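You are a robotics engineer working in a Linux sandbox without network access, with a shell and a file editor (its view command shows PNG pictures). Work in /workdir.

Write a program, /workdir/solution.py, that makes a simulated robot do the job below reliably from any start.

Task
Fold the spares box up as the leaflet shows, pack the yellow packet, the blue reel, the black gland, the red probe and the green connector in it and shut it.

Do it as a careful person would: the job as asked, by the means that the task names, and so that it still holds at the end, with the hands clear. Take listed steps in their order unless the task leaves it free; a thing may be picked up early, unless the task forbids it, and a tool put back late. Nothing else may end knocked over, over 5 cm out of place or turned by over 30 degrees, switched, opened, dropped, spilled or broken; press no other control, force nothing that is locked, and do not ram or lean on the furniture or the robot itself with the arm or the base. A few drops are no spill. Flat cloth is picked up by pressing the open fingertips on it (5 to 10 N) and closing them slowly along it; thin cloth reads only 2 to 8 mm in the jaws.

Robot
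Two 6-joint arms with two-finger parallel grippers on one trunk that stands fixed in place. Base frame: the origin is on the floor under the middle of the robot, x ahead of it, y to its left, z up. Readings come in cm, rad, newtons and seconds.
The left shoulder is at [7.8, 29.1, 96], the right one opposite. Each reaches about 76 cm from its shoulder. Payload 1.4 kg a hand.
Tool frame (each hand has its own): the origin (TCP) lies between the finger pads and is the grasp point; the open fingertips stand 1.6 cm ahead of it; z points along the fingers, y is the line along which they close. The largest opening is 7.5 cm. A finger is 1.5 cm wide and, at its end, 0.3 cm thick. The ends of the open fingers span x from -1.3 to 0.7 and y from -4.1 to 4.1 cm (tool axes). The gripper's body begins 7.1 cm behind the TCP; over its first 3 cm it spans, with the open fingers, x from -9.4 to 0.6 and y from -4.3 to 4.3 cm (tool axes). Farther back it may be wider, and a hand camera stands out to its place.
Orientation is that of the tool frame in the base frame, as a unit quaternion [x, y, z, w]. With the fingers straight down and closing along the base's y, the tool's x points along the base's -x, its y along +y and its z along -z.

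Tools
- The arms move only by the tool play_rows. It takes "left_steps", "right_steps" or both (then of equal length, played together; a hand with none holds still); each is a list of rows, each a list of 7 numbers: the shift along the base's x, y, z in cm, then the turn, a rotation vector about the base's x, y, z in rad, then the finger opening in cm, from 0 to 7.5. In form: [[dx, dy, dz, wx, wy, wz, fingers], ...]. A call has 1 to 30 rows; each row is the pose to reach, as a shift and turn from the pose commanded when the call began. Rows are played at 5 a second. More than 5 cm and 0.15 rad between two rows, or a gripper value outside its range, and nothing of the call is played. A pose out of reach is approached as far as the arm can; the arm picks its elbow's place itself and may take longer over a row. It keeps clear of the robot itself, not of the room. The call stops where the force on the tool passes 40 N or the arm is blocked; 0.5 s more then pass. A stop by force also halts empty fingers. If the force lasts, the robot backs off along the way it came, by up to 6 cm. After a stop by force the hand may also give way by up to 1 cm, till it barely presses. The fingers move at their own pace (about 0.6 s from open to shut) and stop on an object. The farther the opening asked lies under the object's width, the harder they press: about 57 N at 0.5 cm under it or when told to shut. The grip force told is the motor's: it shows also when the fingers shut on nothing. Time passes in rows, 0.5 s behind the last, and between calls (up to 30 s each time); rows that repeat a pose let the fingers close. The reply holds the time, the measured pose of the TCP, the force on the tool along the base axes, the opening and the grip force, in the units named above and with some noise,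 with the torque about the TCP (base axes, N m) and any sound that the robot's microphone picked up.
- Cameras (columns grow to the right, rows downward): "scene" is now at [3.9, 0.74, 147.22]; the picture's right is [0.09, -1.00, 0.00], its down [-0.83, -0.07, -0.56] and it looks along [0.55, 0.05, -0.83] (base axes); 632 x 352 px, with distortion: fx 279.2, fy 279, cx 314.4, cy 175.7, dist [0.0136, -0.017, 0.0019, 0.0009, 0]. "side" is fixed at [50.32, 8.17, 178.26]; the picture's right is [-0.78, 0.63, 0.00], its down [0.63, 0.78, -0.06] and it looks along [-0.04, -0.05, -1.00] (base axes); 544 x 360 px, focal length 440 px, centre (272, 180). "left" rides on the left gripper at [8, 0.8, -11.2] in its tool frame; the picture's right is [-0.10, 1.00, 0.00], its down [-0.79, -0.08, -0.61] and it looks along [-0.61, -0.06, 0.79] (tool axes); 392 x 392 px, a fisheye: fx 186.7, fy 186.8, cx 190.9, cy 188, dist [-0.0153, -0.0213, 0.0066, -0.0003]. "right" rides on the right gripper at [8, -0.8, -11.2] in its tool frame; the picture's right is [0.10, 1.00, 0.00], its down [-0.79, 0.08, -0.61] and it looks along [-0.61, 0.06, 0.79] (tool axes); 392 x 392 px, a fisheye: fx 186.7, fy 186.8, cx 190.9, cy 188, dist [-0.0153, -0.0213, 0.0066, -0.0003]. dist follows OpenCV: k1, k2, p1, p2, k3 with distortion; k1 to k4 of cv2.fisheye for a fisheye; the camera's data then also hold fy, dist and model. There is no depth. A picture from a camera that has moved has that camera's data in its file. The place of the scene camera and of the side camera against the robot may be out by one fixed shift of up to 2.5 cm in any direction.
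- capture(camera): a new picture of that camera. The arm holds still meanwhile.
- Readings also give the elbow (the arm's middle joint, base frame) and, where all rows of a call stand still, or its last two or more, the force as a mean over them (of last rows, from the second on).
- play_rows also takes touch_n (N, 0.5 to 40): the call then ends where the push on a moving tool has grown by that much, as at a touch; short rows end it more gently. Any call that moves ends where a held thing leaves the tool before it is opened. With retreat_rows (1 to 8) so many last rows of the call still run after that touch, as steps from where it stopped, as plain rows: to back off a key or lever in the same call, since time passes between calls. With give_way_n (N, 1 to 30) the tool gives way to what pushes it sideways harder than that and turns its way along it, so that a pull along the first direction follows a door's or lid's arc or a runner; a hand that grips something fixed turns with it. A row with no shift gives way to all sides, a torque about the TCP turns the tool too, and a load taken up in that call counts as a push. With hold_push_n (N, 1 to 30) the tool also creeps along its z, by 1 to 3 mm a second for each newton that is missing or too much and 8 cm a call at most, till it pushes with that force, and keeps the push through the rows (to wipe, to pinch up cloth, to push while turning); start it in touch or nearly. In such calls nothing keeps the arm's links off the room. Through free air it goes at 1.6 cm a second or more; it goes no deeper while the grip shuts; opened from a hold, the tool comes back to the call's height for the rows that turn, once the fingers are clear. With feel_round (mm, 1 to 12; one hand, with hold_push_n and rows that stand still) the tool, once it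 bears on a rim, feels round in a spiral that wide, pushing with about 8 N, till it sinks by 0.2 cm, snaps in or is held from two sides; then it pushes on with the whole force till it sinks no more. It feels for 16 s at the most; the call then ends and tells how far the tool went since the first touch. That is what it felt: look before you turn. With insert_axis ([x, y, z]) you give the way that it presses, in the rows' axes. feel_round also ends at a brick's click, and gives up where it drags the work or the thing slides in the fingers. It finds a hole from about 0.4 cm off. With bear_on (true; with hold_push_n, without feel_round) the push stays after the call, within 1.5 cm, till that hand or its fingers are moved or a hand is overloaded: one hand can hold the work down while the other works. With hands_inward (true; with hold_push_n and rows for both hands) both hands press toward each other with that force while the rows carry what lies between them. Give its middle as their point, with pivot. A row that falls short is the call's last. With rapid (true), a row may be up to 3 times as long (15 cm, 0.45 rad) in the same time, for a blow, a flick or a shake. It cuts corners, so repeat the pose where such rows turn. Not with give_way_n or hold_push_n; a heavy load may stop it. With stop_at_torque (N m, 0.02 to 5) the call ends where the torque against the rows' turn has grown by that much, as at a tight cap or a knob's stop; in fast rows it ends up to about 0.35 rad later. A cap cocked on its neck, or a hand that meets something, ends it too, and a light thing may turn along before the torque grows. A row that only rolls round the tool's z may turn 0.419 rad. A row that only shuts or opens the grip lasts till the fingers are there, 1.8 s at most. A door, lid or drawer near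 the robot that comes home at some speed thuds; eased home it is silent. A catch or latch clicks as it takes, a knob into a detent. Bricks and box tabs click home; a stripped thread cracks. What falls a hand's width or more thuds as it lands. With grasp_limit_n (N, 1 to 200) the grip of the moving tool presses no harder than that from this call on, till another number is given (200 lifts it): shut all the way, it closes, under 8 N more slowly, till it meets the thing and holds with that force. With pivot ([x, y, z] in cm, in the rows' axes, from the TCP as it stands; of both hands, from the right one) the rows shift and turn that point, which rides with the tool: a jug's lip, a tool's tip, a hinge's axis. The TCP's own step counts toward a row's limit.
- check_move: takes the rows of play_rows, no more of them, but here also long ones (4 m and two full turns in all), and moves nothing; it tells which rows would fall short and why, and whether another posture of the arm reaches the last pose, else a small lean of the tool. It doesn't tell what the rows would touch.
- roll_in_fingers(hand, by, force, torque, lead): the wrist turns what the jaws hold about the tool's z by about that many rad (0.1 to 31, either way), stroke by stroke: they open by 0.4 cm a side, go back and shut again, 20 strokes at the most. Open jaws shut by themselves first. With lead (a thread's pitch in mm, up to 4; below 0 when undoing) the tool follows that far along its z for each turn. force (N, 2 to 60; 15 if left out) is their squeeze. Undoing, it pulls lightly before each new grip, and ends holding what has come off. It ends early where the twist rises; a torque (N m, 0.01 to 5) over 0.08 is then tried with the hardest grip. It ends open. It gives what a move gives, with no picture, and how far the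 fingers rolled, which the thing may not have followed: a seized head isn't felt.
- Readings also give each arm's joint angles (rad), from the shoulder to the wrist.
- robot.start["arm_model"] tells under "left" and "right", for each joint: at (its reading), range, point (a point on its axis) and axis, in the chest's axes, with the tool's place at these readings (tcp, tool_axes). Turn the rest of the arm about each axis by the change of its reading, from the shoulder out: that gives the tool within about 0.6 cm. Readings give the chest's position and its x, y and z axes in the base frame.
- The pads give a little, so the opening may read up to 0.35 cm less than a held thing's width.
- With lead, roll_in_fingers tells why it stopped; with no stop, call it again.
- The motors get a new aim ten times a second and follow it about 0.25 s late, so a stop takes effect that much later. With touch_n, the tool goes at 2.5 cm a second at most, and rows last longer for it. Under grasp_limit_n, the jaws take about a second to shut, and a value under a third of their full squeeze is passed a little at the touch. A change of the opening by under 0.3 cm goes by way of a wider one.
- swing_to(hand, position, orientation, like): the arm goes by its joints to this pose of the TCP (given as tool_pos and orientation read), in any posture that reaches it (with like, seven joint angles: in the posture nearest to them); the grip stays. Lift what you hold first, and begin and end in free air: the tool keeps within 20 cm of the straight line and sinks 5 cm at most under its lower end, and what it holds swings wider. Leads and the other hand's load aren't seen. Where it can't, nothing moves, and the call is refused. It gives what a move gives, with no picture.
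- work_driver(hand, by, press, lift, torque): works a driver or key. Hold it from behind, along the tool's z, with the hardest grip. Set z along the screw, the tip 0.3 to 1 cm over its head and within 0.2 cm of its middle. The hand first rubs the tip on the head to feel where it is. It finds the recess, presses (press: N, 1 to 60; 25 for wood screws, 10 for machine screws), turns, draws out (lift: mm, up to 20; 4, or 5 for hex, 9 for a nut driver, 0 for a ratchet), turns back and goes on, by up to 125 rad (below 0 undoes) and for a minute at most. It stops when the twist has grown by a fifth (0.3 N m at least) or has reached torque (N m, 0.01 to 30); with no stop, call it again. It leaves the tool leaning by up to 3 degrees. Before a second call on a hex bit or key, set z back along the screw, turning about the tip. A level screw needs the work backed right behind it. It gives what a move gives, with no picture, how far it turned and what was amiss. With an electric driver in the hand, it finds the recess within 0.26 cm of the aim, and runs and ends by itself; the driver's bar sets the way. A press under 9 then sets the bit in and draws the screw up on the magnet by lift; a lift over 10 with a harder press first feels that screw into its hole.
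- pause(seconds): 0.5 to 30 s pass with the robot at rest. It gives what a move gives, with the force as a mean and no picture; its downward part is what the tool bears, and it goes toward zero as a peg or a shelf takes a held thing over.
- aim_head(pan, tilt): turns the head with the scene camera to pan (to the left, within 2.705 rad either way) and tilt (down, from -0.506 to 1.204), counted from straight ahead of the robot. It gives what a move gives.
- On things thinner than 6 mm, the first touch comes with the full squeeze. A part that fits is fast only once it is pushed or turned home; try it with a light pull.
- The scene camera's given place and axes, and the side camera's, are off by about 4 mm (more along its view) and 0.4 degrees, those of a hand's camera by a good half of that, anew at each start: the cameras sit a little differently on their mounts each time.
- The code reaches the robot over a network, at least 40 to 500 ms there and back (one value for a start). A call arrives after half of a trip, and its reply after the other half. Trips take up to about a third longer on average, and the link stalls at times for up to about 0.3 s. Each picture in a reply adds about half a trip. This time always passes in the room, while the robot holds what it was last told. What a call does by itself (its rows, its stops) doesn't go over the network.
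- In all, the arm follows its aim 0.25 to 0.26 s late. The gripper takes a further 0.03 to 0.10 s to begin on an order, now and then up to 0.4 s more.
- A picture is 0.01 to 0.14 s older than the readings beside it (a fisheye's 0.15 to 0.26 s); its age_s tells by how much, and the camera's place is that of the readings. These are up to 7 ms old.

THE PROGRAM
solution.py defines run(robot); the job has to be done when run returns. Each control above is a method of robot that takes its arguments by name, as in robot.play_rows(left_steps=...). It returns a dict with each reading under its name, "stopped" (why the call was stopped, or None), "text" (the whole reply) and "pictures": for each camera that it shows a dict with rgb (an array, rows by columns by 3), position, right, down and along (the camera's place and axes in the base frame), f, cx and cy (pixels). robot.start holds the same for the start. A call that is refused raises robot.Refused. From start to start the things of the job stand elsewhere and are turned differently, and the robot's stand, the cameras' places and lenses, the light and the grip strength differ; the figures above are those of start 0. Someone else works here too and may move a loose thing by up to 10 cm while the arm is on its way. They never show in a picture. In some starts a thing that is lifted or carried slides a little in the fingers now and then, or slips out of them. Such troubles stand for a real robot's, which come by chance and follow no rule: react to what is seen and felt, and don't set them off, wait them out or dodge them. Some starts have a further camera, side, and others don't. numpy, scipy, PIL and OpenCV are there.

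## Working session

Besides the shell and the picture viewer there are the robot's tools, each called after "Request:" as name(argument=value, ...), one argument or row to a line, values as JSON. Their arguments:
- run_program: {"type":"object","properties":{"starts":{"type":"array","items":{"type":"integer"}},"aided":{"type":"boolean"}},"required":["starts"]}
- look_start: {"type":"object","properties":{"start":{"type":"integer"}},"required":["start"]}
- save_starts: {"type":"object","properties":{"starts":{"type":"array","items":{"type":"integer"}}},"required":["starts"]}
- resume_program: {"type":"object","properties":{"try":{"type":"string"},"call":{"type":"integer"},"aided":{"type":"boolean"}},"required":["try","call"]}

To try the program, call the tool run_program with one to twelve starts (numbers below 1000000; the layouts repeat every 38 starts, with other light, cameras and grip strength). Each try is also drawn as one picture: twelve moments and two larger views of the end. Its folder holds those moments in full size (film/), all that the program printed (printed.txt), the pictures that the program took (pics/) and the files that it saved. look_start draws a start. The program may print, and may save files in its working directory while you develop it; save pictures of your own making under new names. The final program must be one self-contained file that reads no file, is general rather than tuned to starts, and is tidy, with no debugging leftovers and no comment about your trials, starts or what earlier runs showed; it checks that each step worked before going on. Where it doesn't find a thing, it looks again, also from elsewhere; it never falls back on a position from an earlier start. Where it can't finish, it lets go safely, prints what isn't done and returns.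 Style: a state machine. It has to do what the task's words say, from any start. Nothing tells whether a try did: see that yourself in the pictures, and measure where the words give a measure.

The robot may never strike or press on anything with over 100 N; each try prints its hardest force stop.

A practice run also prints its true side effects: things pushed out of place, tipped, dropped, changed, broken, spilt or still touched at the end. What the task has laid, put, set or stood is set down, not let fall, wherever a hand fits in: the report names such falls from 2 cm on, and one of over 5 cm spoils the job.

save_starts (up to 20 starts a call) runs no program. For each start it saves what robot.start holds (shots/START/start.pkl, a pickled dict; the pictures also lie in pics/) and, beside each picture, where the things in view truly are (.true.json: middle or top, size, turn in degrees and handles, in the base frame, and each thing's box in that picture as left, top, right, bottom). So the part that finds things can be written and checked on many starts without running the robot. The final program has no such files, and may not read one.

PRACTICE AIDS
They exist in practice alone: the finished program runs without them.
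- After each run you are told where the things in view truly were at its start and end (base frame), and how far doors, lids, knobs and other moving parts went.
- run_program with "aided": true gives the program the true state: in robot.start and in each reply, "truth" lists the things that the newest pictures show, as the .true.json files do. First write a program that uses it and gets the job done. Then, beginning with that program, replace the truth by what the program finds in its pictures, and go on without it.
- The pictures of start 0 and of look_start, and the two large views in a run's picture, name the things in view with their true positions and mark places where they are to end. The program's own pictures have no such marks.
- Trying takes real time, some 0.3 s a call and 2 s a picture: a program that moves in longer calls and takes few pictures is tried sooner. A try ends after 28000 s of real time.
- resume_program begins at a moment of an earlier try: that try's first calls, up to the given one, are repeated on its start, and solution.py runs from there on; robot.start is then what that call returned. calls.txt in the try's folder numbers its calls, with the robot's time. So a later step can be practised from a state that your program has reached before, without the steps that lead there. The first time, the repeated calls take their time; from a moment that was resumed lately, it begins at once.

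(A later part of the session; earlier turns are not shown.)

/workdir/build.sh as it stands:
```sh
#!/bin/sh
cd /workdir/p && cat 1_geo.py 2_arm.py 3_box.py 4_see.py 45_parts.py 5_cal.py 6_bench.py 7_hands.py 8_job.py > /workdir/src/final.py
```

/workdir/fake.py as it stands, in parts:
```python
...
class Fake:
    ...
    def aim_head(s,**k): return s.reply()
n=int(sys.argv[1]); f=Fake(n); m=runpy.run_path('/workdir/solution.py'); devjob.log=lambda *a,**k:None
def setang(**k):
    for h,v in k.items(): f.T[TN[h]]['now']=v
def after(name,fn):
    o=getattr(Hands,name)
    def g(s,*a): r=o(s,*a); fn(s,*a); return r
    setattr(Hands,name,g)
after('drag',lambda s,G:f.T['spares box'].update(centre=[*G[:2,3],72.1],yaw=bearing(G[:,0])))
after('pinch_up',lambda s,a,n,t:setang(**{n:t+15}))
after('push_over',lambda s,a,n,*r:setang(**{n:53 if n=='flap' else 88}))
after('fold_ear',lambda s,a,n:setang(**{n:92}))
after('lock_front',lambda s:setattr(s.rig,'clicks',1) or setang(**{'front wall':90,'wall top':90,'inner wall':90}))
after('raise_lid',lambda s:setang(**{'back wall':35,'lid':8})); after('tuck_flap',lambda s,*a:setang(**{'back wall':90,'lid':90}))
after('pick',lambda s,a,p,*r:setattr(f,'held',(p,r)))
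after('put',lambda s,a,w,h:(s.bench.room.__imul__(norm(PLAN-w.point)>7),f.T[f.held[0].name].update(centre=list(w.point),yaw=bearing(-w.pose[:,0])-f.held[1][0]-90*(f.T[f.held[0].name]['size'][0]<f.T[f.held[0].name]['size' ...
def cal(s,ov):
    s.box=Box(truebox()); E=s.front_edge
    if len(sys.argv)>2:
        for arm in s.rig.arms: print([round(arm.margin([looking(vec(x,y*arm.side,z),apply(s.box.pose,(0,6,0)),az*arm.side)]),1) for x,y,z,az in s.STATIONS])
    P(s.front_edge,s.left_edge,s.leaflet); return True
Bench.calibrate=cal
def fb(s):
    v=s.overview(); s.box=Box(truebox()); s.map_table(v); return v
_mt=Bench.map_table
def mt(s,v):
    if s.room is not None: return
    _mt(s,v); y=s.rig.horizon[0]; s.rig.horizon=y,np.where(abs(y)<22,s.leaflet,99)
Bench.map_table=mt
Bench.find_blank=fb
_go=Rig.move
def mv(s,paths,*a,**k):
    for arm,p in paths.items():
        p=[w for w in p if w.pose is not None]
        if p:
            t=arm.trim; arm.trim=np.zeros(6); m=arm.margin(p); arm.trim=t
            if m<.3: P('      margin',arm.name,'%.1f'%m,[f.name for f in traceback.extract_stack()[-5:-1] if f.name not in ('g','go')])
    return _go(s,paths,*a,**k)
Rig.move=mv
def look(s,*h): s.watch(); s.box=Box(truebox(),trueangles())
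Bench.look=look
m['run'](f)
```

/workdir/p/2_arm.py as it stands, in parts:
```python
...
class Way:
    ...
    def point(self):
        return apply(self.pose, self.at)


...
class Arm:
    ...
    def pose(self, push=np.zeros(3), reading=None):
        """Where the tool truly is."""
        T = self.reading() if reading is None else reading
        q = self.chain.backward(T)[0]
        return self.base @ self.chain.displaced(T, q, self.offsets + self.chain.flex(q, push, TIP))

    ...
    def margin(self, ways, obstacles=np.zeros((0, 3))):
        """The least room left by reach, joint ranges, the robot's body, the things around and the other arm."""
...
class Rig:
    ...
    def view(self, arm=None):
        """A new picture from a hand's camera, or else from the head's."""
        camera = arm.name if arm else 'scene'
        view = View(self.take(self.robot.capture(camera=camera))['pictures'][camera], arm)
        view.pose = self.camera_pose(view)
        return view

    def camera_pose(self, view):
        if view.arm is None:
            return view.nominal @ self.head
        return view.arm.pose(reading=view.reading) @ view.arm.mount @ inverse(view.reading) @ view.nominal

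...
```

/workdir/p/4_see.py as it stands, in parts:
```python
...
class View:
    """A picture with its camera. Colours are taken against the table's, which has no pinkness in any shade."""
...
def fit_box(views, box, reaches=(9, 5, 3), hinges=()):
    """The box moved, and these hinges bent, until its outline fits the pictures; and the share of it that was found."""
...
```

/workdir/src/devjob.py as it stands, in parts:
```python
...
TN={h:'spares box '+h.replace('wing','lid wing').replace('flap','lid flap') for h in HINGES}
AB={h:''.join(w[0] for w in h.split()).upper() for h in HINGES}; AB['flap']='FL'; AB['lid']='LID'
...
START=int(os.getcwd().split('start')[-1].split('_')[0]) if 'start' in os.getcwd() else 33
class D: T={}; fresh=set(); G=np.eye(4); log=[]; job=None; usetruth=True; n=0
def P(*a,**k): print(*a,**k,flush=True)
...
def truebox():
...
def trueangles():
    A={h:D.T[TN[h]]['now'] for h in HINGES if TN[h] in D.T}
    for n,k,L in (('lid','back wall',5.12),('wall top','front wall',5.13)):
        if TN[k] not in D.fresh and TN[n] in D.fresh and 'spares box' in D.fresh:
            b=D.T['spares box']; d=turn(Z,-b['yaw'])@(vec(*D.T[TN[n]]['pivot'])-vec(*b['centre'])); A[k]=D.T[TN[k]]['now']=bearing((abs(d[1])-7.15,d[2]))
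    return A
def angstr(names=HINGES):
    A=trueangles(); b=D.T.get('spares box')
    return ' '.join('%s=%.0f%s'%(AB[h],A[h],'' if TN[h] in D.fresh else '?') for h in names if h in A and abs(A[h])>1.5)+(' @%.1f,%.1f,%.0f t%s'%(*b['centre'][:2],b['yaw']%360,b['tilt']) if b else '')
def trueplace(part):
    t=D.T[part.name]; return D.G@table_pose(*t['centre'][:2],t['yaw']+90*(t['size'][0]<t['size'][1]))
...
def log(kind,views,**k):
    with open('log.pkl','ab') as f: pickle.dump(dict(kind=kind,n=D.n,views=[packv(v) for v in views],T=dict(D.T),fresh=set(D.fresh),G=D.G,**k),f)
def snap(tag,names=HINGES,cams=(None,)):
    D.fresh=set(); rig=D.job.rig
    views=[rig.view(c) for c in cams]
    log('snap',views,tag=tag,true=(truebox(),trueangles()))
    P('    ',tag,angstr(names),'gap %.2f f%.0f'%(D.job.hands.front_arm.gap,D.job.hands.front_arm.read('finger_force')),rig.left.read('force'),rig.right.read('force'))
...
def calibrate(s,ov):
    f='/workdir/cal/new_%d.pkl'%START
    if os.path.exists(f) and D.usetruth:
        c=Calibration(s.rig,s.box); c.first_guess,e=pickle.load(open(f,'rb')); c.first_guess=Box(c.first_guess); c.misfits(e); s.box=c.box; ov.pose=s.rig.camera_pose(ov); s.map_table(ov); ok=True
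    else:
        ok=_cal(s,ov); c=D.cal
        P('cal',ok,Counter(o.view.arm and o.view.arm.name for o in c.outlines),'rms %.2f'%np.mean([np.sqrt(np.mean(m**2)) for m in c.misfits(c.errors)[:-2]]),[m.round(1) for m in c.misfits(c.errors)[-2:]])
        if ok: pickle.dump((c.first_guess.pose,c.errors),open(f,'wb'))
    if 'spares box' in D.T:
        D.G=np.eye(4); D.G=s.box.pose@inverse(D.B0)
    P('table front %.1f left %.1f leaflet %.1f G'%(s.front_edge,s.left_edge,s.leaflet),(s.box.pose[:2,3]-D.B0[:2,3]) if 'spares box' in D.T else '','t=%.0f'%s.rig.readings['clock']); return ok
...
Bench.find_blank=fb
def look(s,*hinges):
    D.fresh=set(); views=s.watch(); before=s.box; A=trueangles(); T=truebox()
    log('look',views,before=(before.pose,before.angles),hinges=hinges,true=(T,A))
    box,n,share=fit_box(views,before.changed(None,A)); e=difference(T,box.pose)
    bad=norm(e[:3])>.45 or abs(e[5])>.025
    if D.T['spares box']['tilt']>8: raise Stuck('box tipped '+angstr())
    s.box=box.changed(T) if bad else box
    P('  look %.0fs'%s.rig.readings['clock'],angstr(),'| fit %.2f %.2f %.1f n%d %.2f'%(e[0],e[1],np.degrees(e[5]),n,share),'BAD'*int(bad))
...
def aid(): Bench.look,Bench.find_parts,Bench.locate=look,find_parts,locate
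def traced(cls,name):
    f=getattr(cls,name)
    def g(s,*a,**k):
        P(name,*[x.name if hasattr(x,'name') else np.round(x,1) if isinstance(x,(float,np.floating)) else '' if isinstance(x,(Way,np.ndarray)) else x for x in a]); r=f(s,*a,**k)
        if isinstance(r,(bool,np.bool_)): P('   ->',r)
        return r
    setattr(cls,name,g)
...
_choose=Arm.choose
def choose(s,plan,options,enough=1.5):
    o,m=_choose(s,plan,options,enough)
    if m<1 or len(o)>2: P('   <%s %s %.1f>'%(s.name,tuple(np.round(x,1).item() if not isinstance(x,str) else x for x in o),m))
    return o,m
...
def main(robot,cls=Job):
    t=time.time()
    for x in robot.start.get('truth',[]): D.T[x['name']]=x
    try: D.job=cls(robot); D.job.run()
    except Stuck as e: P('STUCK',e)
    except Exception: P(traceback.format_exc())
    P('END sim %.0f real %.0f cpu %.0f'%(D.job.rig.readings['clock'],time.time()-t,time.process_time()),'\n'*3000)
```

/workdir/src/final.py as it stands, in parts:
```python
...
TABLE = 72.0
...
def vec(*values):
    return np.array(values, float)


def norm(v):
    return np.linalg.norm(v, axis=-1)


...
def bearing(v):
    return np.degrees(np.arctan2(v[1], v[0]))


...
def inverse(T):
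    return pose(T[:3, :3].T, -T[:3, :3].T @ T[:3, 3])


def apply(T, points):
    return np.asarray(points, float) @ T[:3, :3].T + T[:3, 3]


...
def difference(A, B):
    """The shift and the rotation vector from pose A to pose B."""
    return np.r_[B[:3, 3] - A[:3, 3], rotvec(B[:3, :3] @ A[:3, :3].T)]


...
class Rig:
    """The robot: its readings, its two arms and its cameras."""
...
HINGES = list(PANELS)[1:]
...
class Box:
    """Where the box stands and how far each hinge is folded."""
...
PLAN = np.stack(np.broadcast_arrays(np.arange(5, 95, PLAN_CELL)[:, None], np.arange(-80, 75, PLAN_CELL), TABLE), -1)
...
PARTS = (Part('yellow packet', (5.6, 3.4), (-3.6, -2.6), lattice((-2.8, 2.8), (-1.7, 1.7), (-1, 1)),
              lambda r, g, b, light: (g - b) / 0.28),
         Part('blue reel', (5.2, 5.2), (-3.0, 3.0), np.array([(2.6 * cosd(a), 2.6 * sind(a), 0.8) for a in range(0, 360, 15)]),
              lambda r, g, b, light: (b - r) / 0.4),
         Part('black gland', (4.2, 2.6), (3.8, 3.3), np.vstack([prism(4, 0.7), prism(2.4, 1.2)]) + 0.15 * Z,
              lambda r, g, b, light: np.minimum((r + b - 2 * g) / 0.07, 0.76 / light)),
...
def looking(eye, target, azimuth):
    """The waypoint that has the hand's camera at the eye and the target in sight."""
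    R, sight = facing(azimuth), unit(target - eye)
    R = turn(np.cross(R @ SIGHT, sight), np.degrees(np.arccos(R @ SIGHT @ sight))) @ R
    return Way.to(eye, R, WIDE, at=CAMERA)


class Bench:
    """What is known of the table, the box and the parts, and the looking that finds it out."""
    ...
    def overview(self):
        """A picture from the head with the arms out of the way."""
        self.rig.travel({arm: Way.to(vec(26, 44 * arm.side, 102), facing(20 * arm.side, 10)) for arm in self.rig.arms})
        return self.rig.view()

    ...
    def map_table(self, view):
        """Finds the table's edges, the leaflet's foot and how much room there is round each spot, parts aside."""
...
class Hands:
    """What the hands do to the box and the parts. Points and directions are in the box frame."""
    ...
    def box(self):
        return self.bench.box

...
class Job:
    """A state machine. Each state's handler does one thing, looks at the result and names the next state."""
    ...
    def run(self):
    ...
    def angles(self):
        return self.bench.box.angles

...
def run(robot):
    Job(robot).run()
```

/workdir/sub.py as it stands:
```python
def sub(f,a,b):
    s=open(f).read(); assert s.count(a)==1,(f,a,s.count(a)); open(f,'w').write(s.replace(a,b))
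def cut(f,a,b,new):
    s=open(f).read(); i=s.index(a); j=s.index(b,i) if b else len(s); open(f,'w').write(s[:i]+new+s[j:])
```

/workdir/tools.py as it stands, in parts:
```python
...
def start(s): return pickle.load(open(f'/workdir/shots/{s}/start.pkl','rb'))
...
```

```bash
cd /workdir && python3 - <<'E'
from sub import *
f='src/devjob.py'
cut(f,"def look(s,*hinges):","def traced",'''_watch=Bench.watch
def watch(s,*a): D.fresh=set(); D.views=_watch(s,*a); return D.views
Bench.watch=watch
_measure=final.measure
def measure(views,box,hoped):
    new,share=_measure(views,box,hoped); msg=''
    if 'spares box' in D.T:
        A=trueangles(); T=truebox(); e=difference(T,new.pose); log('look',views,before=(box.pose,box.angles),hoped=hoped,true=(T,A),got=(new.pose,new.angles))
        names=[h for h in HINGES if h in hoped or abs(A.get(h,0)-new.angles[h])>9 and TN[h] in D.fresh]
        msg=' '.join('%s=%.0f/%.0f%s'%(AB[h],new.angles[h],A.get(h,0),'' if TN[h] in D.fresh else '?') for h in names)
        if norm(e[:3])>.45 or abs(e[5])>.025: msg+=' POSE %.1f %.1f %.1f'%(e[0],e[1],np.degrees(e[5]))
        if D.T['spares box']['tilt']>2: msg+=' TILT %d'%D.T['spares box']['tilt']
    else:
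        log('look',views,before=(box.pose,box.angles),hoped=hoped,got=(new.pose,new.angles)); msg=' '.join('%s=%.0f'%(AB[h],new.angles[h]) for h in hoped)
    P('  look %.0fs'%D.job.rig.readings['clock'],msg,'@%.1f,%.1f,%.0f'%(*new.pose[:2,3],bearing(new.pose[:,0])%360),'share %.2f'%share*int(share<.6))
    return new,share
final.measure=measure
def parterr(s,p):
    if p.name not in D.fresh: return ''
    e=inverse(trueplace(p))@s.places[p]; a=0 if p.round else (bearing(e[:,0])+90)%180-90
    return ' ERR %s %.1f %.1f %.0f'%(p.name[:3],*e[:2,3],a) if norm(e[:2,3])>.8 or abs(a)>12 else ''
_spot=Bench.spot
def spot(s,v,p,*a):
    r=_spot(s,v,p,*a); D.worth=r[0]; D.seen.append('%s%.2f'%(p.name[:3],r[0]))
    if v is not D.lastview: D.lastview=v; log('spot',[v],part=p.name,around=a[0],box=(s.box.pose,s.box.angles))
    return r
Bench.spot=spot; D.lastview=None; D.seen=[]
_fp=Bench.find_parts
def find_parts(s,parts):
    D.fresh=set(); D.seen=[]; first=not s.places
    try: _fp(s,parts)
    finally: P('  parts',*(D.seen if first or len(D.seen)>len(parts) else ()),*('%.0f,%.0f'%tuple(s.places[p][:2,3])+parterr(s,p) for p in parts if p in s.places))
Bench.find_parts=find_parts
_loc=Bench.locate
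def locate(s,part,arm):
    D.fresh=set(); old=s.places[part]; r=_loc(s,part,arm); b=inverse(s.box.pose)@s.places[part]; moved=norm(old[:3,3]-s.places[part][:3,3])
    if D.worth<.65 or moved>1.2 or parterr(s,part) or norm(b[:2,3])<8: P('  locate %.2f moved %.1f box(%.1f %.1f %.0f)'%(D.worth,moved,*b[:2,3],bearing(b[:,0])),parterr(s,part))
    return r
Bench.locate=locate
''')
sub(f,"'' if isinstance(x,(Way,np.ndarray)) else x for x in a]); r=f(s,*a,**k)\n        if isinstance(r,(bool,np.bool_)): P('   ->',r)","'' if isinstance(x,(Way,np.ndarray,cKDTree)) else x for x in a]); r=f(s,*a,**k)\n        if isinstance(r,(bool,np.bool_)) and not r: P('   ->',r)")
sub(f,'''def choose(s,plan,options,enough=1.5):
    o,m=_choose(s,plan,options,enough)
    if m<1 or len(o)>2:''','''def choose(s,plan,options,enough=1.5,**k):
    o,m=_choose(s,plan,options,enough,**k)
    if not k and (m<1 or len(o)>2):''')
sub(f,"if os.path.exists(f) and D.usetruth:","if os.path.exists(f) and D.cache:")
sub(f,"usetruth=True","cache=False")
sub(f,"ov.pose=s.rig.camera_pose(ov); s.map_table(ov); ok=True","ok=True")
sub(f,"    P('END sim","    P('FINAL',D.job.step.name,D.job.trouble,angstr())\n    P('END sim")
sub(f,"P('cal',ok,Counter(o.view.arm and o.view.arm.name for o in c.outlines),","P('cal',ok,list(Counter(o.view.arm and o.view.arm.name for o in c.outlines).values()),")
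f='fake.py'
cut(f,"n=int(sys.argv[1])",None,'''def setang(**k):
    for h,v in k.items(): f.T[TN[h]]['now']=v
def after(name,fn):
    o=getattr(Hands,name)
    def g(s,*a): r=o(s,*a); fn(s,*a); return r
    setattr(Hands,name,g)
devjob.log=lambda *a,**k:None; Rig.move=devjob._move
after('drag',lambda s,G:f.T['spares box'].update(centre=[*G[:2,3],72.1],yaw=bearing(G[:,0])))
after('pinch_up',lambda s,a,n,t:setang(**{n:t+25}))
after('push_over',lambda s,a,n,*r:setang(**{n:53 if n=='flap' else 88}))
after('fold_ear',lambda s,a,n:setang(**{n:92}))
after('lock_front',lambda s:setattr(s.rig,'clicks',2) or setang(**{'front wall':90,'wall top':90,'inner wall':90}))
after('raise_lid',lambda s:setang(**{'back wall':35,'lid':8})); after('tuck_flap',lambda s,*a:setang(**{'back wall':90,'lid':90}))
after('pick',lambda s,a,p,r:setattr(f,'held',(p,r)))
def placed(s,a,w):
    t=f.T[f.held[0].name]; t.update(centre=list(w.point),yaw=bearing(w.pose[:,1])-90-f.held[1][0]-90*(t['size'][0]<t['size'][1])); P('    at',w.point[:2])
after('put',placed)
def cal(s,ov):
    middle=apply(s.box.pose,(0,6,0)); shift=np.clip(middle - (44, -2, TABLE), (-2, -12, 0), (4, 4, 0))
    P('table',s.front_edge,s.left_edge,s.leaflet,'stations',[sum(any(arm.margin([looking(vec(x,y*arm.side,z)+k*shift,middle,az*arm.side)])>.7 for k in (1,0)) for x,y,z,az in s.STATIONS) for arm in s.rig.arms],
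      [sum(arm.margin([looking(vec(*e)*(1,arm.side,1),vec(*t,TABLE)*(1,arm.side,1),az*arm.side)])>1 for e,t,az in s.LOOKOUTS) for arm in s.rig.arms]); return True
Bench.calibrate=cal
def fb(s):
    v=View(f.start['pictures']['scene'],None); s.box=fit_box([v],Box(truebox()))[0]; d=truebox()[:3,3]-s.box.pose[:3,3]; v.pose=pose(None,d)@v.pose; s.box=Box(truebox()); _mt(s,v)
    Q=np.array([f.T[p.name]['centre'] for p in PARTS]); s.left_edge=max(s.left_edge,31,Q[:,1].max()+3); s.rig.shelf=vec(s.front_edge+24,s.left_edge+1)
    y=s.rig.horizon[0]; far=np.where(abs(y)<22,s.leaflet,85)
    for q in Q:
        if q[0]>s.leaflet-3: far[abs(y-q[1])<10]=99
    s.rig.horizon=y,far; x,y=PLAN[...,0],PLAN[...,1]
    s.room=np.min([x-s.front_edge,s.left_edge-y,y-(s.left_edge-97),np.maximum(s.leaflet-x,abs(y)-22)],0); s.overview(); return v
_mt=Bench.map_table; Bench.map_table=lambda s,v:None; Bench.find_blank=fb; Rig.view=lambda s,a=None:None
def fp(s,parts):
    s.overview()
    for p in parts: s.places[p]=trueplace(p)
Bench.find_parts=fp; Bench.locate=lambda s,p,a:True
_go=Rig.move
def mv(s,paths,*a,**k):
    for arm,p in paths.items():
        p=[w for w in p if w.pose is not None]
        if p:
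            t=arm.trim; arm.trim=np.zeros(6); m=arm.margin(p); arm.trim=t
            if m<.3: P('      margin',arm.name,'%.1f'%m,*[f.name for f in traceback.extract_stack()[-7:-1] if f.name not in ('g','go','run','working','__exit__')])
    return _go(s,paths,*a,**k)
Rig.move=mv
def look(s): s.watch(); s.box=Box(truebox(),trueangles())
Bench.look=look
for n in map(int,sys.argv[1:]):
    P('=== start',n); f=Fake(n); D.T={x['name']:x for x in f.start['truth']}; t=time.process_time(); D.job=Job(f); D.job.run(); P('END',D.job.step.name,'%.0f s cpu %.0f'%(f.st['clock'],time.process_time()-t))
''')
E
time python3 fake.py 33 7 2>&1 | head -150
```

```text
=== start 33
table 24.799999999999997 39.4 70.5 stations [12, 12] [np.int64(4), np.int64(4)]
set_aside yellow packet 
pick left yellow packet (0, 10)
put left 
    at [44.  32.5]
set_aside green connector 
pick right green connector (90, 25)
put right 
    at [ 53.1 -32. ]
drag 
pinch_up left wall top 0
   <left (1, 0, 0) 3.7>
pinch_up left left side 0
   <left (1, 10, 4) 2.3>
pinch_up left right side 0
   <left (-1, -10, -4) 2.4>
push_over left left side 153 18 16
   <left (0, 18, 120) 3.1>
push_over right right side 153 18 16
   <right (-10, 18, -90) 3.0>
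drag 
fold_ear right left back ear
   <right (30, 12, 0, 0) 1.5>
fold_ear right right back ear
   <right (30, 12, 0, 0) 2.4>
fold_ear left left front ear
   <left (30, 12, 0, 0) 1.5>
fold_ear left right front ear
   <left (30, 12, 0, 0) 2.4>
roll_front
lock_front
pinch_up right left wing 0
   <right (1, 0, 0) 4.2>
pinch_up right right wing 0
   <right (-1, 20, 0) 2.0>
pinch_up right flap 0
   <right (-1, 0, 0) 4.2>
push_over right left wing 165 16 9.5
   <right (0, 18, 90) 3.4>
      margin left -0.6 <module> wings rise
push_over right right wing 165 16 9.5
   <right (0, 18, 90) 3.5>
      margin left -0.6 <module> wings rise
push_over right flap 104 20
   <right (25, 0, 90) 5.6>
      margin left -1.7 <module> wings rise
raise_lid
pick left yellow packet (0, 18)
put left 
    at [43.7  2.6]
pick left blue reel (0, 18)
put left 
    at [43.  -3.1]
pick left black gland (0, 18)
put left 
    at [36.3 -3.3]
pick right red probe (180, 18)
put right 
    at [36.4  3.1]
pick right green connector (0, 18)
put right 
    at [36.3 -0. ]
lower_lid
tuck_flap
END SHUT 959 s cpu 24
=== start 7
table 19.5 32.5 59.1 stations [12, 12] [np.int64(3), np.int64(4)]
set_aside yellow packet 
pick left yellow packet (75, 45)
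put left 
    at [53.1 26.8]
set_aside blue reel 
pick left blue reel (45, 10)
put left 
    at [26.  26.5]
set_aside black gland 
pick left black gland (180, 10)
put left 
    at [54.5 19. ]
set_aside red probe 
pick right red probe (180, -8)
put right 
    at [ 29. -47.]
drag 
pinch_up left wall top 0
   <left (1, 0, 0) 3.7>
pinch_up left left side 0
   <left (1, 10, 4) 2.3>
pinch_up left right side 0
   <left (-1, -10, -4) 2.4>
push_over left left side 153 18 16
   <left (0, 18, -90) 2.3>
push_over right right side 153 18 16
   <right (-10, 18, -90) 3.0>
drag 
fold_ear right left back ear
   <right (30, 12, 0, 0) 1.5>
fold_ear right right back ear
   <right (30, 12, 0, 0) 2.4>
fold_ear left left front ear
   <left (30, 12, 0, 0) 1.5>
fold_ear left right front ear
   <left (30, 12, 0, 0) 2.4>
roll_front
lock_front
pinch_up right left wing 0
   <right (1, 0, 0) 4.2>
pinch_up right right wing 0
   <right (-1, 20, 0) 2.0>
pinch_up right flap 0
   <right (-1, 0, 0) 4.2>
push_over right left wing 165 16 9.5
   <right (0, 18, 90) 3.1>
      margin left -0.6 <module> wings rise
push_over right right wing 165 16 9.5
   <right (0, 18, 90) 3.5>
      margin left -0.6 <module> wings rise
push_over right flap 104 20
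   <right (25, 0, 90) 5.6>
      margin left -1.7 <module> wings rise
raise_lid
pick left yellow packet (0, 8)
put left 
    at [43.6  2.6]
pick left blue reel (270, 18)
put left 
    at [43.  -3.1]
pick left black gland (180, 18)
put left 
    at [36.3 -3.3]
pick right red probe (180, 8)
put right 
    at [36.3  3.1]
pick right green connector (0, 8)
put right 
    at [36.2 -0. ]
lower_lid
tuck_flap
END SHUT 1008 s cpu 25
real	0m50.935s
user	0m50.306s
sys	0m0.183s
```

```bash
cd /workdir && cat > mk.sh <<'E'
#!/bin/sh
# mk.sh NAME [extra.py]: snapshot the sources and write a dev solution.py
cd /workdir && ./build.sh && mkdir -p snap/$1 && cp src/final.py snap/$1/ && sed "s#/workdir/src#/workdir/snap/$1#" src/devjob.py > snap/$1/devjob.py
{ echo "import sys; sys.path.insert(0,'/workdir/snap/$1')"; echo "from devjob import *"; [ -n "$2" ] && cat $2; echo "def run(robot): main(robot)"; } > solution.py
E
chmod +x mk.sh; cat > x1.py <<'E'
N=('back wall','lid','flap','left wing','right wing','front wall')
Hands.note=lambda s,tag: snap(tag,N,cams=(None,s.rig.left))
E
./mk.sh a x1.py; (python3 fake.py $(seq 0 2 37) > f0.txt 2>&1; python3 fake.py $(seq 1 2 37) > f1.txt 2>&1) > /dev/null 2>&1 &
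```

```text
(no output)
```

Request:
run_program(
  starts=[0,1,2,5,7,8,12,14,15,20,21,34],
  aided=true,
)

```text
start 0: the program ran to its end; ended at 1153 s after 524 calls; force stops 0; side effects: none; picture: runs/059_start0/film.png
truly, at the start (base frame, cm): spares box middle [45.8, 1.1, 72.1], turned 172.0 degrees; yellow packet middle [36.3, 29.6, 73.0], turned 146.0 degrees; spares box inside top [45.8, 1.0, 72.3], turned 172.0 degrees; blue reel middle [48.0, 29.8, 72.9], turned -139.0 degrees; black gland middle [63.4, 19.1, 73.1], turned -82.0 degrees; red probe middle [74.2, -30.2, 73.0], turned -85.0 degrees; green connector middle [64.9, -28.4, 73.0], turned -136.0 degrees; spares box right front ear middle [35.7, 12.5, 72.1], turned to -0.0 degrees (shut 90.0, open 0.0); surge arrester socket middle [42.0, -58.5, 74.3], turned -83.0 degrees; spares box right side middle [34.2, 2.9, 72.1], turned to 0.0 degrees (shut 90.0, open 0.0); spares box wall top middle [47.7, 13.6, 72.1], turned to -0.0 degrees (shut 90.0, open 0.0); spares box inner wall middle [48.1, 16.4, 72.1], turned to -0.0 degrees (shut 90.0, open 0.0); spares box front wall middle [47.2, 10.7, 72.1], turned to -0.0 degrees (shut 90.0, open 0.0); black plug-in fuse middle [40.0, -66.0, 73.1], turned -86.0 degrees; spares box lid flap middle [41.7, -26.2, 72.1], turned to 0.0 degrees (shut 90.0, open 0.0); spares box right back ear middle [32.8, -6.7, 72.1], turned to 0.0 degrees (shut 90.0, open 0.0)
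truly, at the end (base frame, cm): spares box middle [41.1, -0.7, 72.1], turned -179.0 degrees; yellow packet middle [36.3, 29.6, 73.0], turned 146.0 degrees; spares box inside top [41.1, -0.9, 72.3], turned -179.0 degrees; blue reel middle [48.0, 29.8, 72.9], turned -139.0 degrees; black gland middle [63.4, 19.1, 73.1], turned -82.0 degrees; red probe middle [54.6, -35.9, 73.0], turned -100.0 degrees; green connector middle [50.9, -44.7, 73.0], turned 162.0 degrees; surge arrester socket middle [42.0, -58.5, 74.3], turned -83.0 degrees; spares box lid flap middle [41.6, -28.4, 72.2], turned to 0.1 degrees (shut 90.0, open 0.0); spares box right lid wing middle [30.8, -20.1, 72.2], turned to 0.3 degrees (shut 90.0, open 0.0); black plug-in fuse middle [40.0, -66.0, 73.1], turned -86.0 degrees; spares box lid middle [41.4, -19.6, 72.2], turned to -0.1 degrees (shut 90.0, open 0.0); red plug-in fuse middle [40.0, -72.0, 73.1], turned -98.0 degrees; black fuse holder middle [55.0, -60.5, 75.1], turned -94.0 degrees
truly, parts that move: spares box right front ear turns from 90 (shut) to 0 (open) degrees: -0 at the start, -24.8 to 169.2 on the way, 88.6 at the end; spares box right side turns from 90 (shut) to 0 (open) degrees: 0 at the start, 0 to 146.8 on the way, 87.5 at the end; spares box wall top turns from 90 (shut) to 0 (open) degrees: -0 at the start, -0.1 to 61.7 on the way, 30.9 at the end; spares box inner wall turns from 90 (shut) to 0 (open) degrees: -0 at the start, -1.3 to 125.1 on the way, 69.5 at the end; spares box front wall turns from 90 (shut) to 0 (open) degrees: -0 at the start, -0.2 to 90.7 on the way, 52 at the end; spares box lid flap turns from 90 (shut) to 0 (open) degrees: 0 at the start, 0 to 0.2 on the way, 0.1 at the end; spares box right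 back ear turns from 90 (shut) to 0 (open) degrees: 0 at the start, -25.1 to 167.8 on the way, 92 at the end; spares box right lid wing turns from 90 (shut) to 0 (open) degrees: 0 at the start, 0 to 0.4 on the way, 0.3 at the end

start 1: the program ran to its end; ended at 1370 s after 675 calls; force stops 1, the hardest at 40 N; side effects: none; picture: runs/059_start1/film.png
truly, at the start (base frame, cm): spares box middle [50.7, 3.8, 72.1], turned 169.0 degrees; yellow packet middle [45.0, 30.3, 73.0], turned 104.0 degrees; spares box inside top [50.6, 3.6, 72.3], turned 169.0 degrees; blue reel middle [32.6, 26.9, 72.9], turned 44.0 degrees; black gland middle [41.5, 21.1, 73.1], turned 57.0 degrees; red probe middle [42.5, -35.6, 73.0], turned -149.0 degrees; green connector middle [59.3, -34.0, 73.0], turned -146.0 degrees; spares box right lid wing middle [36.5, -13.0, 72.1], turned to 0.0 degrees (shut 90.0, open 0.0); spares box right back ear middle [37.3, -3.4, 72.1], turned to 0.0 degrees (shut 90.0, open 0.0); spares box lid middle [47.0, -14.7, 72.1], turned to -0.0 degrees (shut 90.0, open 0.0); spares box lid flap middle [45.3, -23.3, 72.1], turned to 0.0 degrees (shut 90.0, open 0.0); spares box back wall middle [48.8, -5.7, 72.1], turned to -0.0 degrees (shut 90.0, open 0.0); spares box right front ear middle [41.1, 15.7, 72.1], turned to -0.0 degrees (shut 90.0, open 0.0); spares box right side middle [39.2, 6.1, 72.1], turned to 0.0 degrees (shut 90.0, open 0.0); spares box left lid wing middle [57.3, -17.1, 72.1], turned to 0.0 degrees (shut 90.0, open 0.0); spares box left back ear middle [60.3, -8.0, 72.1], turned to 0.0 degrees (shut 90.0, open 0.0)
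truly, at the end (base frame, cm): spares box middle [40.9, -1.1, 72.1], turned 179.0 degrees; yellow packet middle [45.0, 30.3, 73.0], turned 104.0 degrees; spares box inside top [40.9, -1.3, 72.3], turned 179.0 degrees; blue reel middle [36.5, 31.7, 72.9], turned 49.0 degrees; black gland middle [55.5, 28.4, 73.1], turned 90.0 degrees; red probe middle [42.1, -40.4, 73.0], turned -105.0 degrees; green connector middle [59.3, -34.0, 73.0], turned -146.0 degrees; spares box lid flap middle [40.3, -28.8, 72.2], turned to 0.2 degrees (shut 90.0, open 0.0); surge arrester socket middle [42.0, -63.5, 74.3], turned -83.0 degrees; spares box right lid wing middle [29.9, -20.1, 72.2], turned to 0.4 degrees (shut 90.0, open 0.0); spares box lid middle [40.5, -20.1, 72.2], turned to -0.1 degrees (shut 90.0, open 0.0); black plug-in fuse middle [40.0, -71.0, 73.1], turned -86.0 degrees
truly, parts that move: spares box right lid wing turns from 90 (shut) to 0 (open) degrees: 0 at the start, 0 to 0.5 on the way, 0.4 at the end; spares box right back ear turns from 90 (shut) to 0 (open) degrees: 0 at the start, -33.1 to 172 on the way, 93.8 at the end; spares box lid turns from 90 (shut) to 0 (open) degrees: -0 at the start, -0.2 to 0.1 on the way, -0.1 at the end; spares box lid flap turns from 90 (shut) to 0 (open) degrees: 0 at the start, 0 to 0.2 on the way, 0.2 at the end; spares box back wall turns from 90 (shut) to 0 (open) degrees: -0 at the start, -0.6 to 4.6 on the way, 0.1 at the end; spares box right front ear turns from 90 (shut) to 0 (open) degrees: -0 at the start, -32.6 to 172 on the way, 89 at the end; spares box right side turns from 90 (shut) to 0 (open) degrees: 0 at the start, 0 to 149.7 on the way, 89 at the end; spares box left lid wing turns from 90 (shut)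 to 0 (open) degrees: 0 at the start, 0 to 0.3 on the way, 0.2 at the end

start 2: the program ran to its end; ended at 1221 s after 482 calls; force stops 0; side effects: none; picture: runs/059_start2/film.png
truly, at the start (base frame, cm): spares box middle [32.4, -1.7, 72.1], turned 174.0 degrees; yellow packet middle [46.2, 28.9, 73.0], turned -27.0 degrees; spares box inside top [32.4, -1.9, 72.3], turned 174.0 degrees; blue reel middle [53.8, 11.5, 72.9], turned -170.0 degrees; black gland middle [29.8, 33.9, 73.1], turned 108.0 degrees; red probe middle [55.3, -26.8, 73.0], turned -86.0 degrees; green connector middle [48.9, -15.2, 73.0], turned 36.0 degrees; spares box inner wall middle [33.9, 13.7, 72.1], turned to -0.0 degrees (shut 90.0, open 0.0); spares box wall top middle [33.6, 10.8, 72.1], turned to -0.0 degrees (shut 90.0, open 0.0); spares box front wall middle [33.4, 8.0, 72.1], turned to -0.0 degrees (shut 90.0, open 0.0); spares box left front ear middle [45.0, 6.8, 72.1], turned to -0.0 degrees (shut 90.0, open 0.0); surge arrester socket middle [32.0, -58.5, 74.3], turned -83.0 degrees; spares box right front ear middle [21.7, 9.1, 72.1], turned to -0.0 degrees (shut 90.0, open 0.0); spares box lid flap middle [29.7, -29.3, 72.1], turned to 0.0 degrees (shut 90.0, open 0.0); spares box left side middle [44.1, -2.9, 72.1], turned to -0.0 degrees (shut 90.0, open 0.0); black plug-in fuse middle [30.0, -66.0, 73.1], turned -86.0 degrees
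truly, at the end (base frame, cm): spares box middle [40.9, 0.3, 72.1], turned -180.0 degrees; yellow packet middle [46.2, 28.9, 73.0], turned -27.0 degrees; spares box inside top [40.9, 0.1, 72.3], turned -180.0 degrees; blue reel middle [55.3, 24.4, 72.9], turned -175.0 degrees; black gland middle [29.8, 33.9, 73.1], turned 108.0 degrees; red probe middle [55.3, -26.8, 73.0], turned -86.0 degrees; green connector middle [48.6, -36.8, 73.0], turned -9.0 degrees; surge arrester socket middle [32.0, -58.5, 74.3], turned -83.0 degrees; black plug-in fuse middle [30.0, -66.0, 73.1], turned -86.0 degrees; black fuse holder middle [45.0, -60.5, 75.1], turned -94.0 degrees; spares box lid flap middle [41.1, -27.4, 72.2], turned to 0.2 degrees (shut 90.0, open 0.0); spares box right lid wing middle [30.4, -19.0, 72.2], turned to 0.2 degrees (shut 90.0, open 0.0); red fuse holder middle [45.0, -66.5, 75.1], turned -85.0 degrees; red plug-in fuse middle [30.0, -72.0, 73.1], turned -98.0 degrees; spares box lid middle [41.0, -18.7, 72.2], turned to -0.2 degrees (shut 90.0, open 0.0); spares box wall top middle [40.9, 10.6, 76.5], turned to 26.0 degrees (shut 90.0, open 0.0)
truly, parts that move: spares box inner wall turns from 90 (shut) to 0 (open) degrees: -0 at the start, -1.4 to 123.8 on the way, 70.8 at the end; spares box wall top turns from 90 (shut) to 0 (open) degrees: -0 at the start, -2.2 to 63.2 on the way, 26 at the end; spares box front wall turns from 90 (shut) to 0 (open) degrees: -0 at the start, -0.2 to 90.9 on the way, 52 at the end; spares box left front ear turns from 90 (shut) to 0 (open) degrees: -0 at the start, -35.1 to 171.9 on the way, 89.1 at the end; spares box right front ear turns from 90 (shut) to 0 (open) degrees: -0 at the start, -33.3 to 172 on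 the way, 89 at the end; spares box lid flap turns from 90 (shut) to 0 (open) degrees: 0 at the start, 0 to 0.3 on the way, 0.2 at the end; spares box left side turns from 90 (shut) to 0 (open) degrees: -0 at the start, -0 to 150.3 on the way, 89.8 at the end; spares box lid turns from 90 (shut) to 0 (open) degrees: -0 at the start, -0.3 to 0.1 on the way, -0.2 at the end

start 5: the program ran to its end; ended at 811 s after 381 calls; force stops 0; side effects: none; picture: runs/059_start5/film.png
truly, at the start (base frame, cm): spares box middle [50.6, 13.8, 72.1], turned -163.0 degrees; yellow packet middle [39.4, 38.5, 73.0], turned 49.0 degrees; spares box inside top [50.6, 13.7, 72.3], turned -163.0 degrees; blue reel middle [62.8, 36.3, 72.9], turned 166.0 degrees; black gland middle [49.1, 39.6, 73.1], turned 152.0 degrees; red probe middle [69.8, -17.1, 73.0], turned -120.0 degrees; green connector middle [63.1, -26.0, 73.0], turned 92.0 degrees; surge arrester socket middle [42.0, -48.5, 74.3], turned -83.0 degrees; black plug-in fuse middle [40.0, -56.0, 73.1], turned -86.0 degrees; black fuse holder middle [55.0, -50.5, 75.1], turned -94.0 degrees; spares box right front ear middle [36.5, 19.7, 72.1], turned to -0.0 degrees (shut 90.0, open 0.0); red plug-in fuse middle [40.0, -62.0, 73.1], turned -98.0 degrees; red fuse holder middle [55.0, -56.5, 75.1], turned -85.0 degrees; spares box inner wall middle [46.1, 28.6, 72.1], turned to -0.0 degrees (shut 90.0, open 0.0); spares box wall top middle [46.9, 25.9, 72.1], turned to -0.0 degrees (shut 90.0, open 0.0); spares box front wall middle [47.7, 23.1, 72.1], turned to -0.0 degrees (shut 90.0, open 0.0)
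truly, at the end (base frame, cm): spares box middle [51.3, 14.0, 72.1], turned -163.0 degrees; yellow packet middle [39.4, 38.5, 73.0], turned 49.0 degrees; spares box inside top [51.3, 13.9, 72.3], turned -163.0 degrees; blue reel middle [62.8, 36.3, 72.9], turned 166.0 degrees; black gland middle [49.1, 39.6, 73.1], turned 152.0 degrees; red probe middle [69.8, -17.1, 73.0], turned -120.0 degrees; green connector middle [63.1, -26.0, 73.0], turned 92.0 degrees; surge arrester socket middle [42.0, -48.5, 74.3], turned -83.0 degrees; black plug-in fuse middle [40.0, -56.0, 73.1], turned -86.0 degrees; red plug-in fuse middle [40.0, -62.0, 73.1], turned -98.0 degrees; spares box inner wall middle [46.8, 28.8, 72.2], turned to -0.0 degrees (shut 90.0, open 0.0); spares box right front ear middle [37.2, 19.9, 72.2], turned to 0.0 degrees (shut 90.0, open 0.0); black fuse holder middle [55.0, -50.5, 75.1], turned -94.0 degrees; spares box wall top middle [47.6, 26.1, 72.2], turned to -0.0 degrees (shut 90.0, open 0.0); red fuse holder middle [55.0, -56.5, 75.1], turned -85.0 degrees; spares box front wall middle [48.4, 23.3, 72.2], turned to 0.0 degrees (shut 90.0, open 0.0)
truly, parts that move: spares box right front ear turns from 90 (shut) to 0 (open) degrees: -0 at the start, -0 to -0 on the way, 0 at the end; spares box inner wall turns from 90 (shut) to 0 (open) degrees: -0 at the start, -0 to -0 on the way, -0 at the end; spares box wall top turns from 90 (shut) to 0 (open) degrees: -0 at the start, -0 to -0 on the way, -0 at the end; spares box front wall turns from 90 (shut) to 0 (open) degrees: -0 at the start, -0 to 0.1 on the way, 0 at the end; spares box right side turns from 90 (shut) to 0 (open) degrees: 0 at the start, 0 to 0 on the way, 0 at the end; spares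 box back wall turns from 90 (shut) to 0 (open) degrees: -0 at the start, -0 to -0 on the way, 0 at the end; spares box right back ear turns from 90 (shut) to 0 (open) degrees: 0 at the start, 0 to 0 on the way, 0 at the end; spares box left front ear turns from 90 (shut) to 0 (open) degrees: -0 at the start, -0 to -0 on the way, 0 at the end

start 7: the program ran to its end; ended at 1491 s after 622 calls; force stops 2, the hardest at 40 N; side effects: none; picture: runs/059_start7/film.png
truly, at the start (base frame, cm): spares box middle [38.3, -11.1, 72.1], turned -170.0 degrees; yellow packet middle [68.2, 8.4, 73.0], turned -80.0 degrees; spares box inside top [38.4, -11.3, 72.3], turned -170.0 degrees; blue reel middle [54.6, 14.9, 72.9], turned -136.0 degrees; black gland middle [35.8, 20.6, 73.1], turned 72.0 degrees; red probe middle [28.6, -44.2, 73.0], turned 71.0 degrees; green connector middle [22.9, -24.7, 73.0], turned -74.0 degrees; spares box right back ear middle [28.5, -22.7, 72.1], turned to 0.0 degrees (shut 90.0, open 0.0); spares box right lid wing middle [31.2, -31.9, 72.1], turned to 0.0 degrees (shut 90.0, open 0.0); spares box back wall middle [40.0, -20.7, 72.1], turned to -0.0 degrees (shut 90.0, open 0.0); spares box right side middle [26.8, -13.1, 72.1], turned to 0.0 degrees (shut 90.0, open 0.0); spares box lid middle [41.6, -29.8, 72.1], turned to -0.0 degrees (shut 90.0, open 0.0); spares box lid flap middle [43.1, -38.4, 72.1], turned to 0.0 degrees (shut 90.0, open 0.0); spares box left back ear middle [51.5, -18.6, 72.1], turned to 0.0 degrees (shut 90.0, open 0.0); spares box right front ear middle [25.1, -3.5, 72.1], turned to -0.0 degrees (shut 90.0, open 0.0); spares box left lid wing middle [52.1, -28.2, 72.1], turned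 to 0.0 degrees (shut 90.0, open 0.0)
truly, at the end (base frame, cm): spares box middle [40.0, -0.3, 72.1], turned -179.0 degrees; yellow packet middle [54.7, 24.7, 73.0], turned -8.0 degrees; spares box inside top [40.0, -0.5, 72.3], turned -179.0 degrees; blue reel middle [56.3, 17.1, 72.9], turned -149.0 degrees; black gland middle [26.1, 26.5, 73.1], turned 150.0 degrees; red probe middle [28.6, -44.2, 73.0], turned 71.0 degrees; green connector middle [22.9, -24.7, 73.0], turned -74.0 degrees; spares box lid flap middle [40.3, -28.0, 72.2], turned to 0.2 degrees (shut 90.0, open 0.0); surge arrester socket middle [32.0, -68.5, 74.3], turned -83.0 degrees; spares box right lid wing middle [29.6, -19.7, 72.2], turned to 0.3 degrees (shut 90.0, open 0.0); spares box lid middle [40.2, -19.3, 72.2], turned to -0.2 degrees (shut 90.0, open 0.0); black fuse holder middle [45.0, -70.5, 75.1], turned -94.0 degrees; black plug-in fuse middle [30.0, -76.0, 73.1], turned -86.0 degrees
truly, parts that move: spares box right back ear turns from 90 (shut) to 0 (open) degrees: 0 at the start, -73.7 to 172 on the way, 94.3 at the end; spares box right lid wing turns from 90 (shut) to 0 (open) degrees: 0 at the start, 0 to 0.4 on the way, 0.3 at the end; spares box back wall turns from 90 (shut) to 0 (open) degrees: -0 at the start, -0.9 to 2.3 on the way, 0.2 at the end; spares box right side turns from 90 (shut) to 0 (open) degrees: 0 at the start, 0 to 161.2 on the way, 91.7 at the end; spares box lid turns from 90 (shut) to 0 (open) degrees: -0 at the start, -0.2 to -0 on the way, -0.2 at the end; spares box lid flap turns from 90 (shut) to 0 (open) degrees: 0 at the start, 0 to 0.3 on the way, 0.2 at the end; spares box left back ear turns from 90 (shut) to 0 (open) degrees: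 0 at the start, -52.3 to 172 on the way, 95 at the end; spares box right front ear turns from 90 (shut) to 0 (open) degrees: -0 at the start, -73.3 to 172 on the way, 89.4 at the end

start 8: the program ran to its end; ended at 1370 s after 608 calls; force stops 0; side effects: none; picture: runs/059_start8/film.png
truly, at the start (base frame, cm): spares box middle [41.7, 4.4, 72.1], turned -180.0 degrees; yellow packet middle [47.1, 36.9, 73.0], turned 84.0 degrees; spares box inside top [41.8, 4.2, 72.3], turned -180.0 degrees; blue reel middle [33.4, 33.0, 72.9], turned -68.0 degrees; black gland middle [50.4, 28.5, 73.1], turned -135.0 degrees; red probe middle [30.3, -30.6, 73.0], turned -96.0 degrees; green connector middle [41.1, -34.4, 73.0], turned 18.0 degrees; spares box right front ear middle [30.0, 14.1, 72.1], turned to -0.0 degrees (shut 90.0, open 0.0); spares box right side middle [30.0, 4.3, 72.1], turned to 0.0 degrees (shut 90.0, open 0.0); spares box right back ear middle [30.1, -5.4, 72.1], turned to 0.0 degrees (shut 90.0, open 0.0); spares box front wall middle [41.7, 14.1, 72.1], turned to -0.0 degrees (shut 90.0, open 0.0); spares box wall top middle [41.7, 17.0, 72.1], turned to -0.0 degrees (shut 90.0, open 0.0); spares box inner wall middle [41.7, 19.8, 72.1], turned to -0.0 degrees (shut 90.0, open 0.0); spares box right lid wing middle [31.2, -14.9, 72.1], turned to 0.0 degrees (shut 90.0, open 0.0); spares box back wall middle [41.8, -5.3, 72.1], turned to -0.0 degrees (shut 90.0, open 0.0); spares box lid middle [41.9, -14.5, 72.1], turned to -0.0 degrees (shut 90.0, open 0.0)
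truly, at the end (base frame, cm): spares box middle [39.5, -0.1, 72.2], turned -178.0 degrees; yellow packet middle [47.1, 36.9, 73.0], turned 84.0 degrees; spares box inside top [39.5, -0.3, 72.3], turned -178.0 degrees; blue reel middle [33.4, 33.0, 72.9], turned -68.0 degrees; black gland middle [50.4, 28.5, 73.1], turned -135.0 degrees; red probe middle [33.2, -40.0, 73.0], turned -109.0 degrees; green connector middle [41.1, -34.4, 73.0], turned 18.0 degrees; surge arrester socket middle [32.0, -53.5, 74.3], turned -83.0 degrees; black plug-in fuse middle [30.0, -61.0, 73.1], turned -86.0 degrees; black fuse holder middle [45.0, -55.5, 75.1], turned -94.0 degrees; spares box lid flap middle [40.3, -27.5, 73.2], turned to 30.2 degrees (shut 90.0, open 0.0); red plug-in fuse middle [30.0, -67.0, 73.1], turned -98.0 degrees; red fuse holder middle [45.0, -61.5, 75.1], turned -85.0 degrees; spares box right lid wing middle [29.7, -19.6, 73.1], turned to 30.5 degrees (shut 90.0, open 0.0); spares box lid middle [40.0, -19.0, 72.2], turned to 0.1 degrees (shut 90.0, open 0.0)
truly, parts that move: spares box right front ear turns from 90 (shut) to 0 (open) degrees: -0 at the start, -29.5 to 172 on the way, 89.6 at the end; spares box right side turns from 90 (shut) to 0 (open) degrees: 0 at the start, 0 to 148.8 on the way, 89 at the end; spares box right back ear turns from 90 (shut) to 0 (open) degrees: 0 at the start, -30 to 172 on the way, 90.1 at the end; spares box front wall turns from 90 (shut) to 0 (open) degrees: -0 at the start, -0.2 to 90.5 on the way, 89.4 at the end; spares box wall top turns from 90 (shut) to 0 (open) degrees: -0 at the start, -0.1 to 85.8 on the way, 85.4 at the end; spares box inner wall turns from 90 (shut) to 0 (open) degrees: -0 at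 the start, -1.3 to 114.4 on the way, 93.7 at the end; spares box right lid wing turns from 90 (shut) to 0 (open) degrees: 0 at the start, 0 to 66 on the way, 30.5 at the end; spares box back wall turns from 90 (shut) to 0 (open) degrees: -0 at the start, -0.1 to 1.8 on the way, -0 at the end

start 12: the program ran to its end; ended at 272 s after 131 calls; force stops 0; side effects: none; picture: runs/059_start12/film.png
truly, at the start (base frame, cm): spares box middle [50.8, 4.6, 72.1], turned 175.0 degrees; yellow packet middle [41.2, 27.7, 73.0], turned -8.0 degrees; spares box inside top [50.8, 4.5, 72.3], turned 175.0 degrees; blue reel middle [75.3, 37.2, 72.9], turned 34.0 degrees; black gland middle [51.4, 29.6, 73.1], turned -36.0 degrees; red probe middle [40.6, -31.0, 73.0], turned -19.0 degrees; green connector middle [70.0, -31.4, 73.0], turned 90.0 degrees; spares box right front ear middle [40.0, 15.3, 72.1], turned to -0.0 degrees (shut 90.0, open 0.0); spares box right side middle [39.2, 5.6, 72.1], turned to 0.0 degrees (shut 90.0, open 0.0); spares box right back ear middle [38.4, -4.0, 72.1], turned to 0.0 degrees (shut 90.0, open 0.0); spares box inner wall middle [52.2, 20.0, 72.1], turned to -0.0 degrees (shut 90.0, open 0.0); spares box wall top middle [51.9, 17.2, 72.1], turned to -0.0 degrees (shut 90.0, open 0.0); spares box front wall middle [51.7, 14.3, 72.1], turned to -0.0 degrees (shut 90.0, open 0.0); spares box right lid wing middle [38.6, -13.6, 72.1], turned to 0.0 degrees (shut 90.0, open 0.0); spares box back wall middle [50.0, -5.1, 72.1], turned to -0.0 degrees (shut 90.0, open 0.0); spares box lid middle [49.2, -14.2, 72.1], turned to -0.0 degrees (shut 90.0, open 0.0)
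truly, at the end (base frame, cm): spares box middle [50.8, 4.6, 72.2], turned 175.0 degrees; yellow packet middle [41.0, 33.3, 73.0], turned 6.0 degrees; spares box inside top [50.8, 4.4, 72.3], turned 175.0 degrees; blue reel middle [75.3, 37.2, 72.9], turned 34.0 degrees; black gland middle [51.4, 29.6, 73.1], turned -36.0 degrees; red probe middle [40.6, -31.0, 73.0], turned -19.0 degrees; green connector middle [70.0, -31.4, 73.0], turned 90.0 degrees; surge arrester socket middle [47.0, -53.5, 74.3], turned -83.0 degrees; black plug-in fuse middle [45.0, -61.0, 73.1], turned -86.0 degrees; red plug-in fuse middle [45.0, -67.0, 73.1], turned -98.0 degrees; spares box right front ear middle [40.0, 15.3, 72.2], turned to 0.0 degrees (shut 90.0, open 0.0); spares box lid flap middle [48.5, -23.0, 72.1], turned to -0.0 degrees (shut 90.0, open 0.0)
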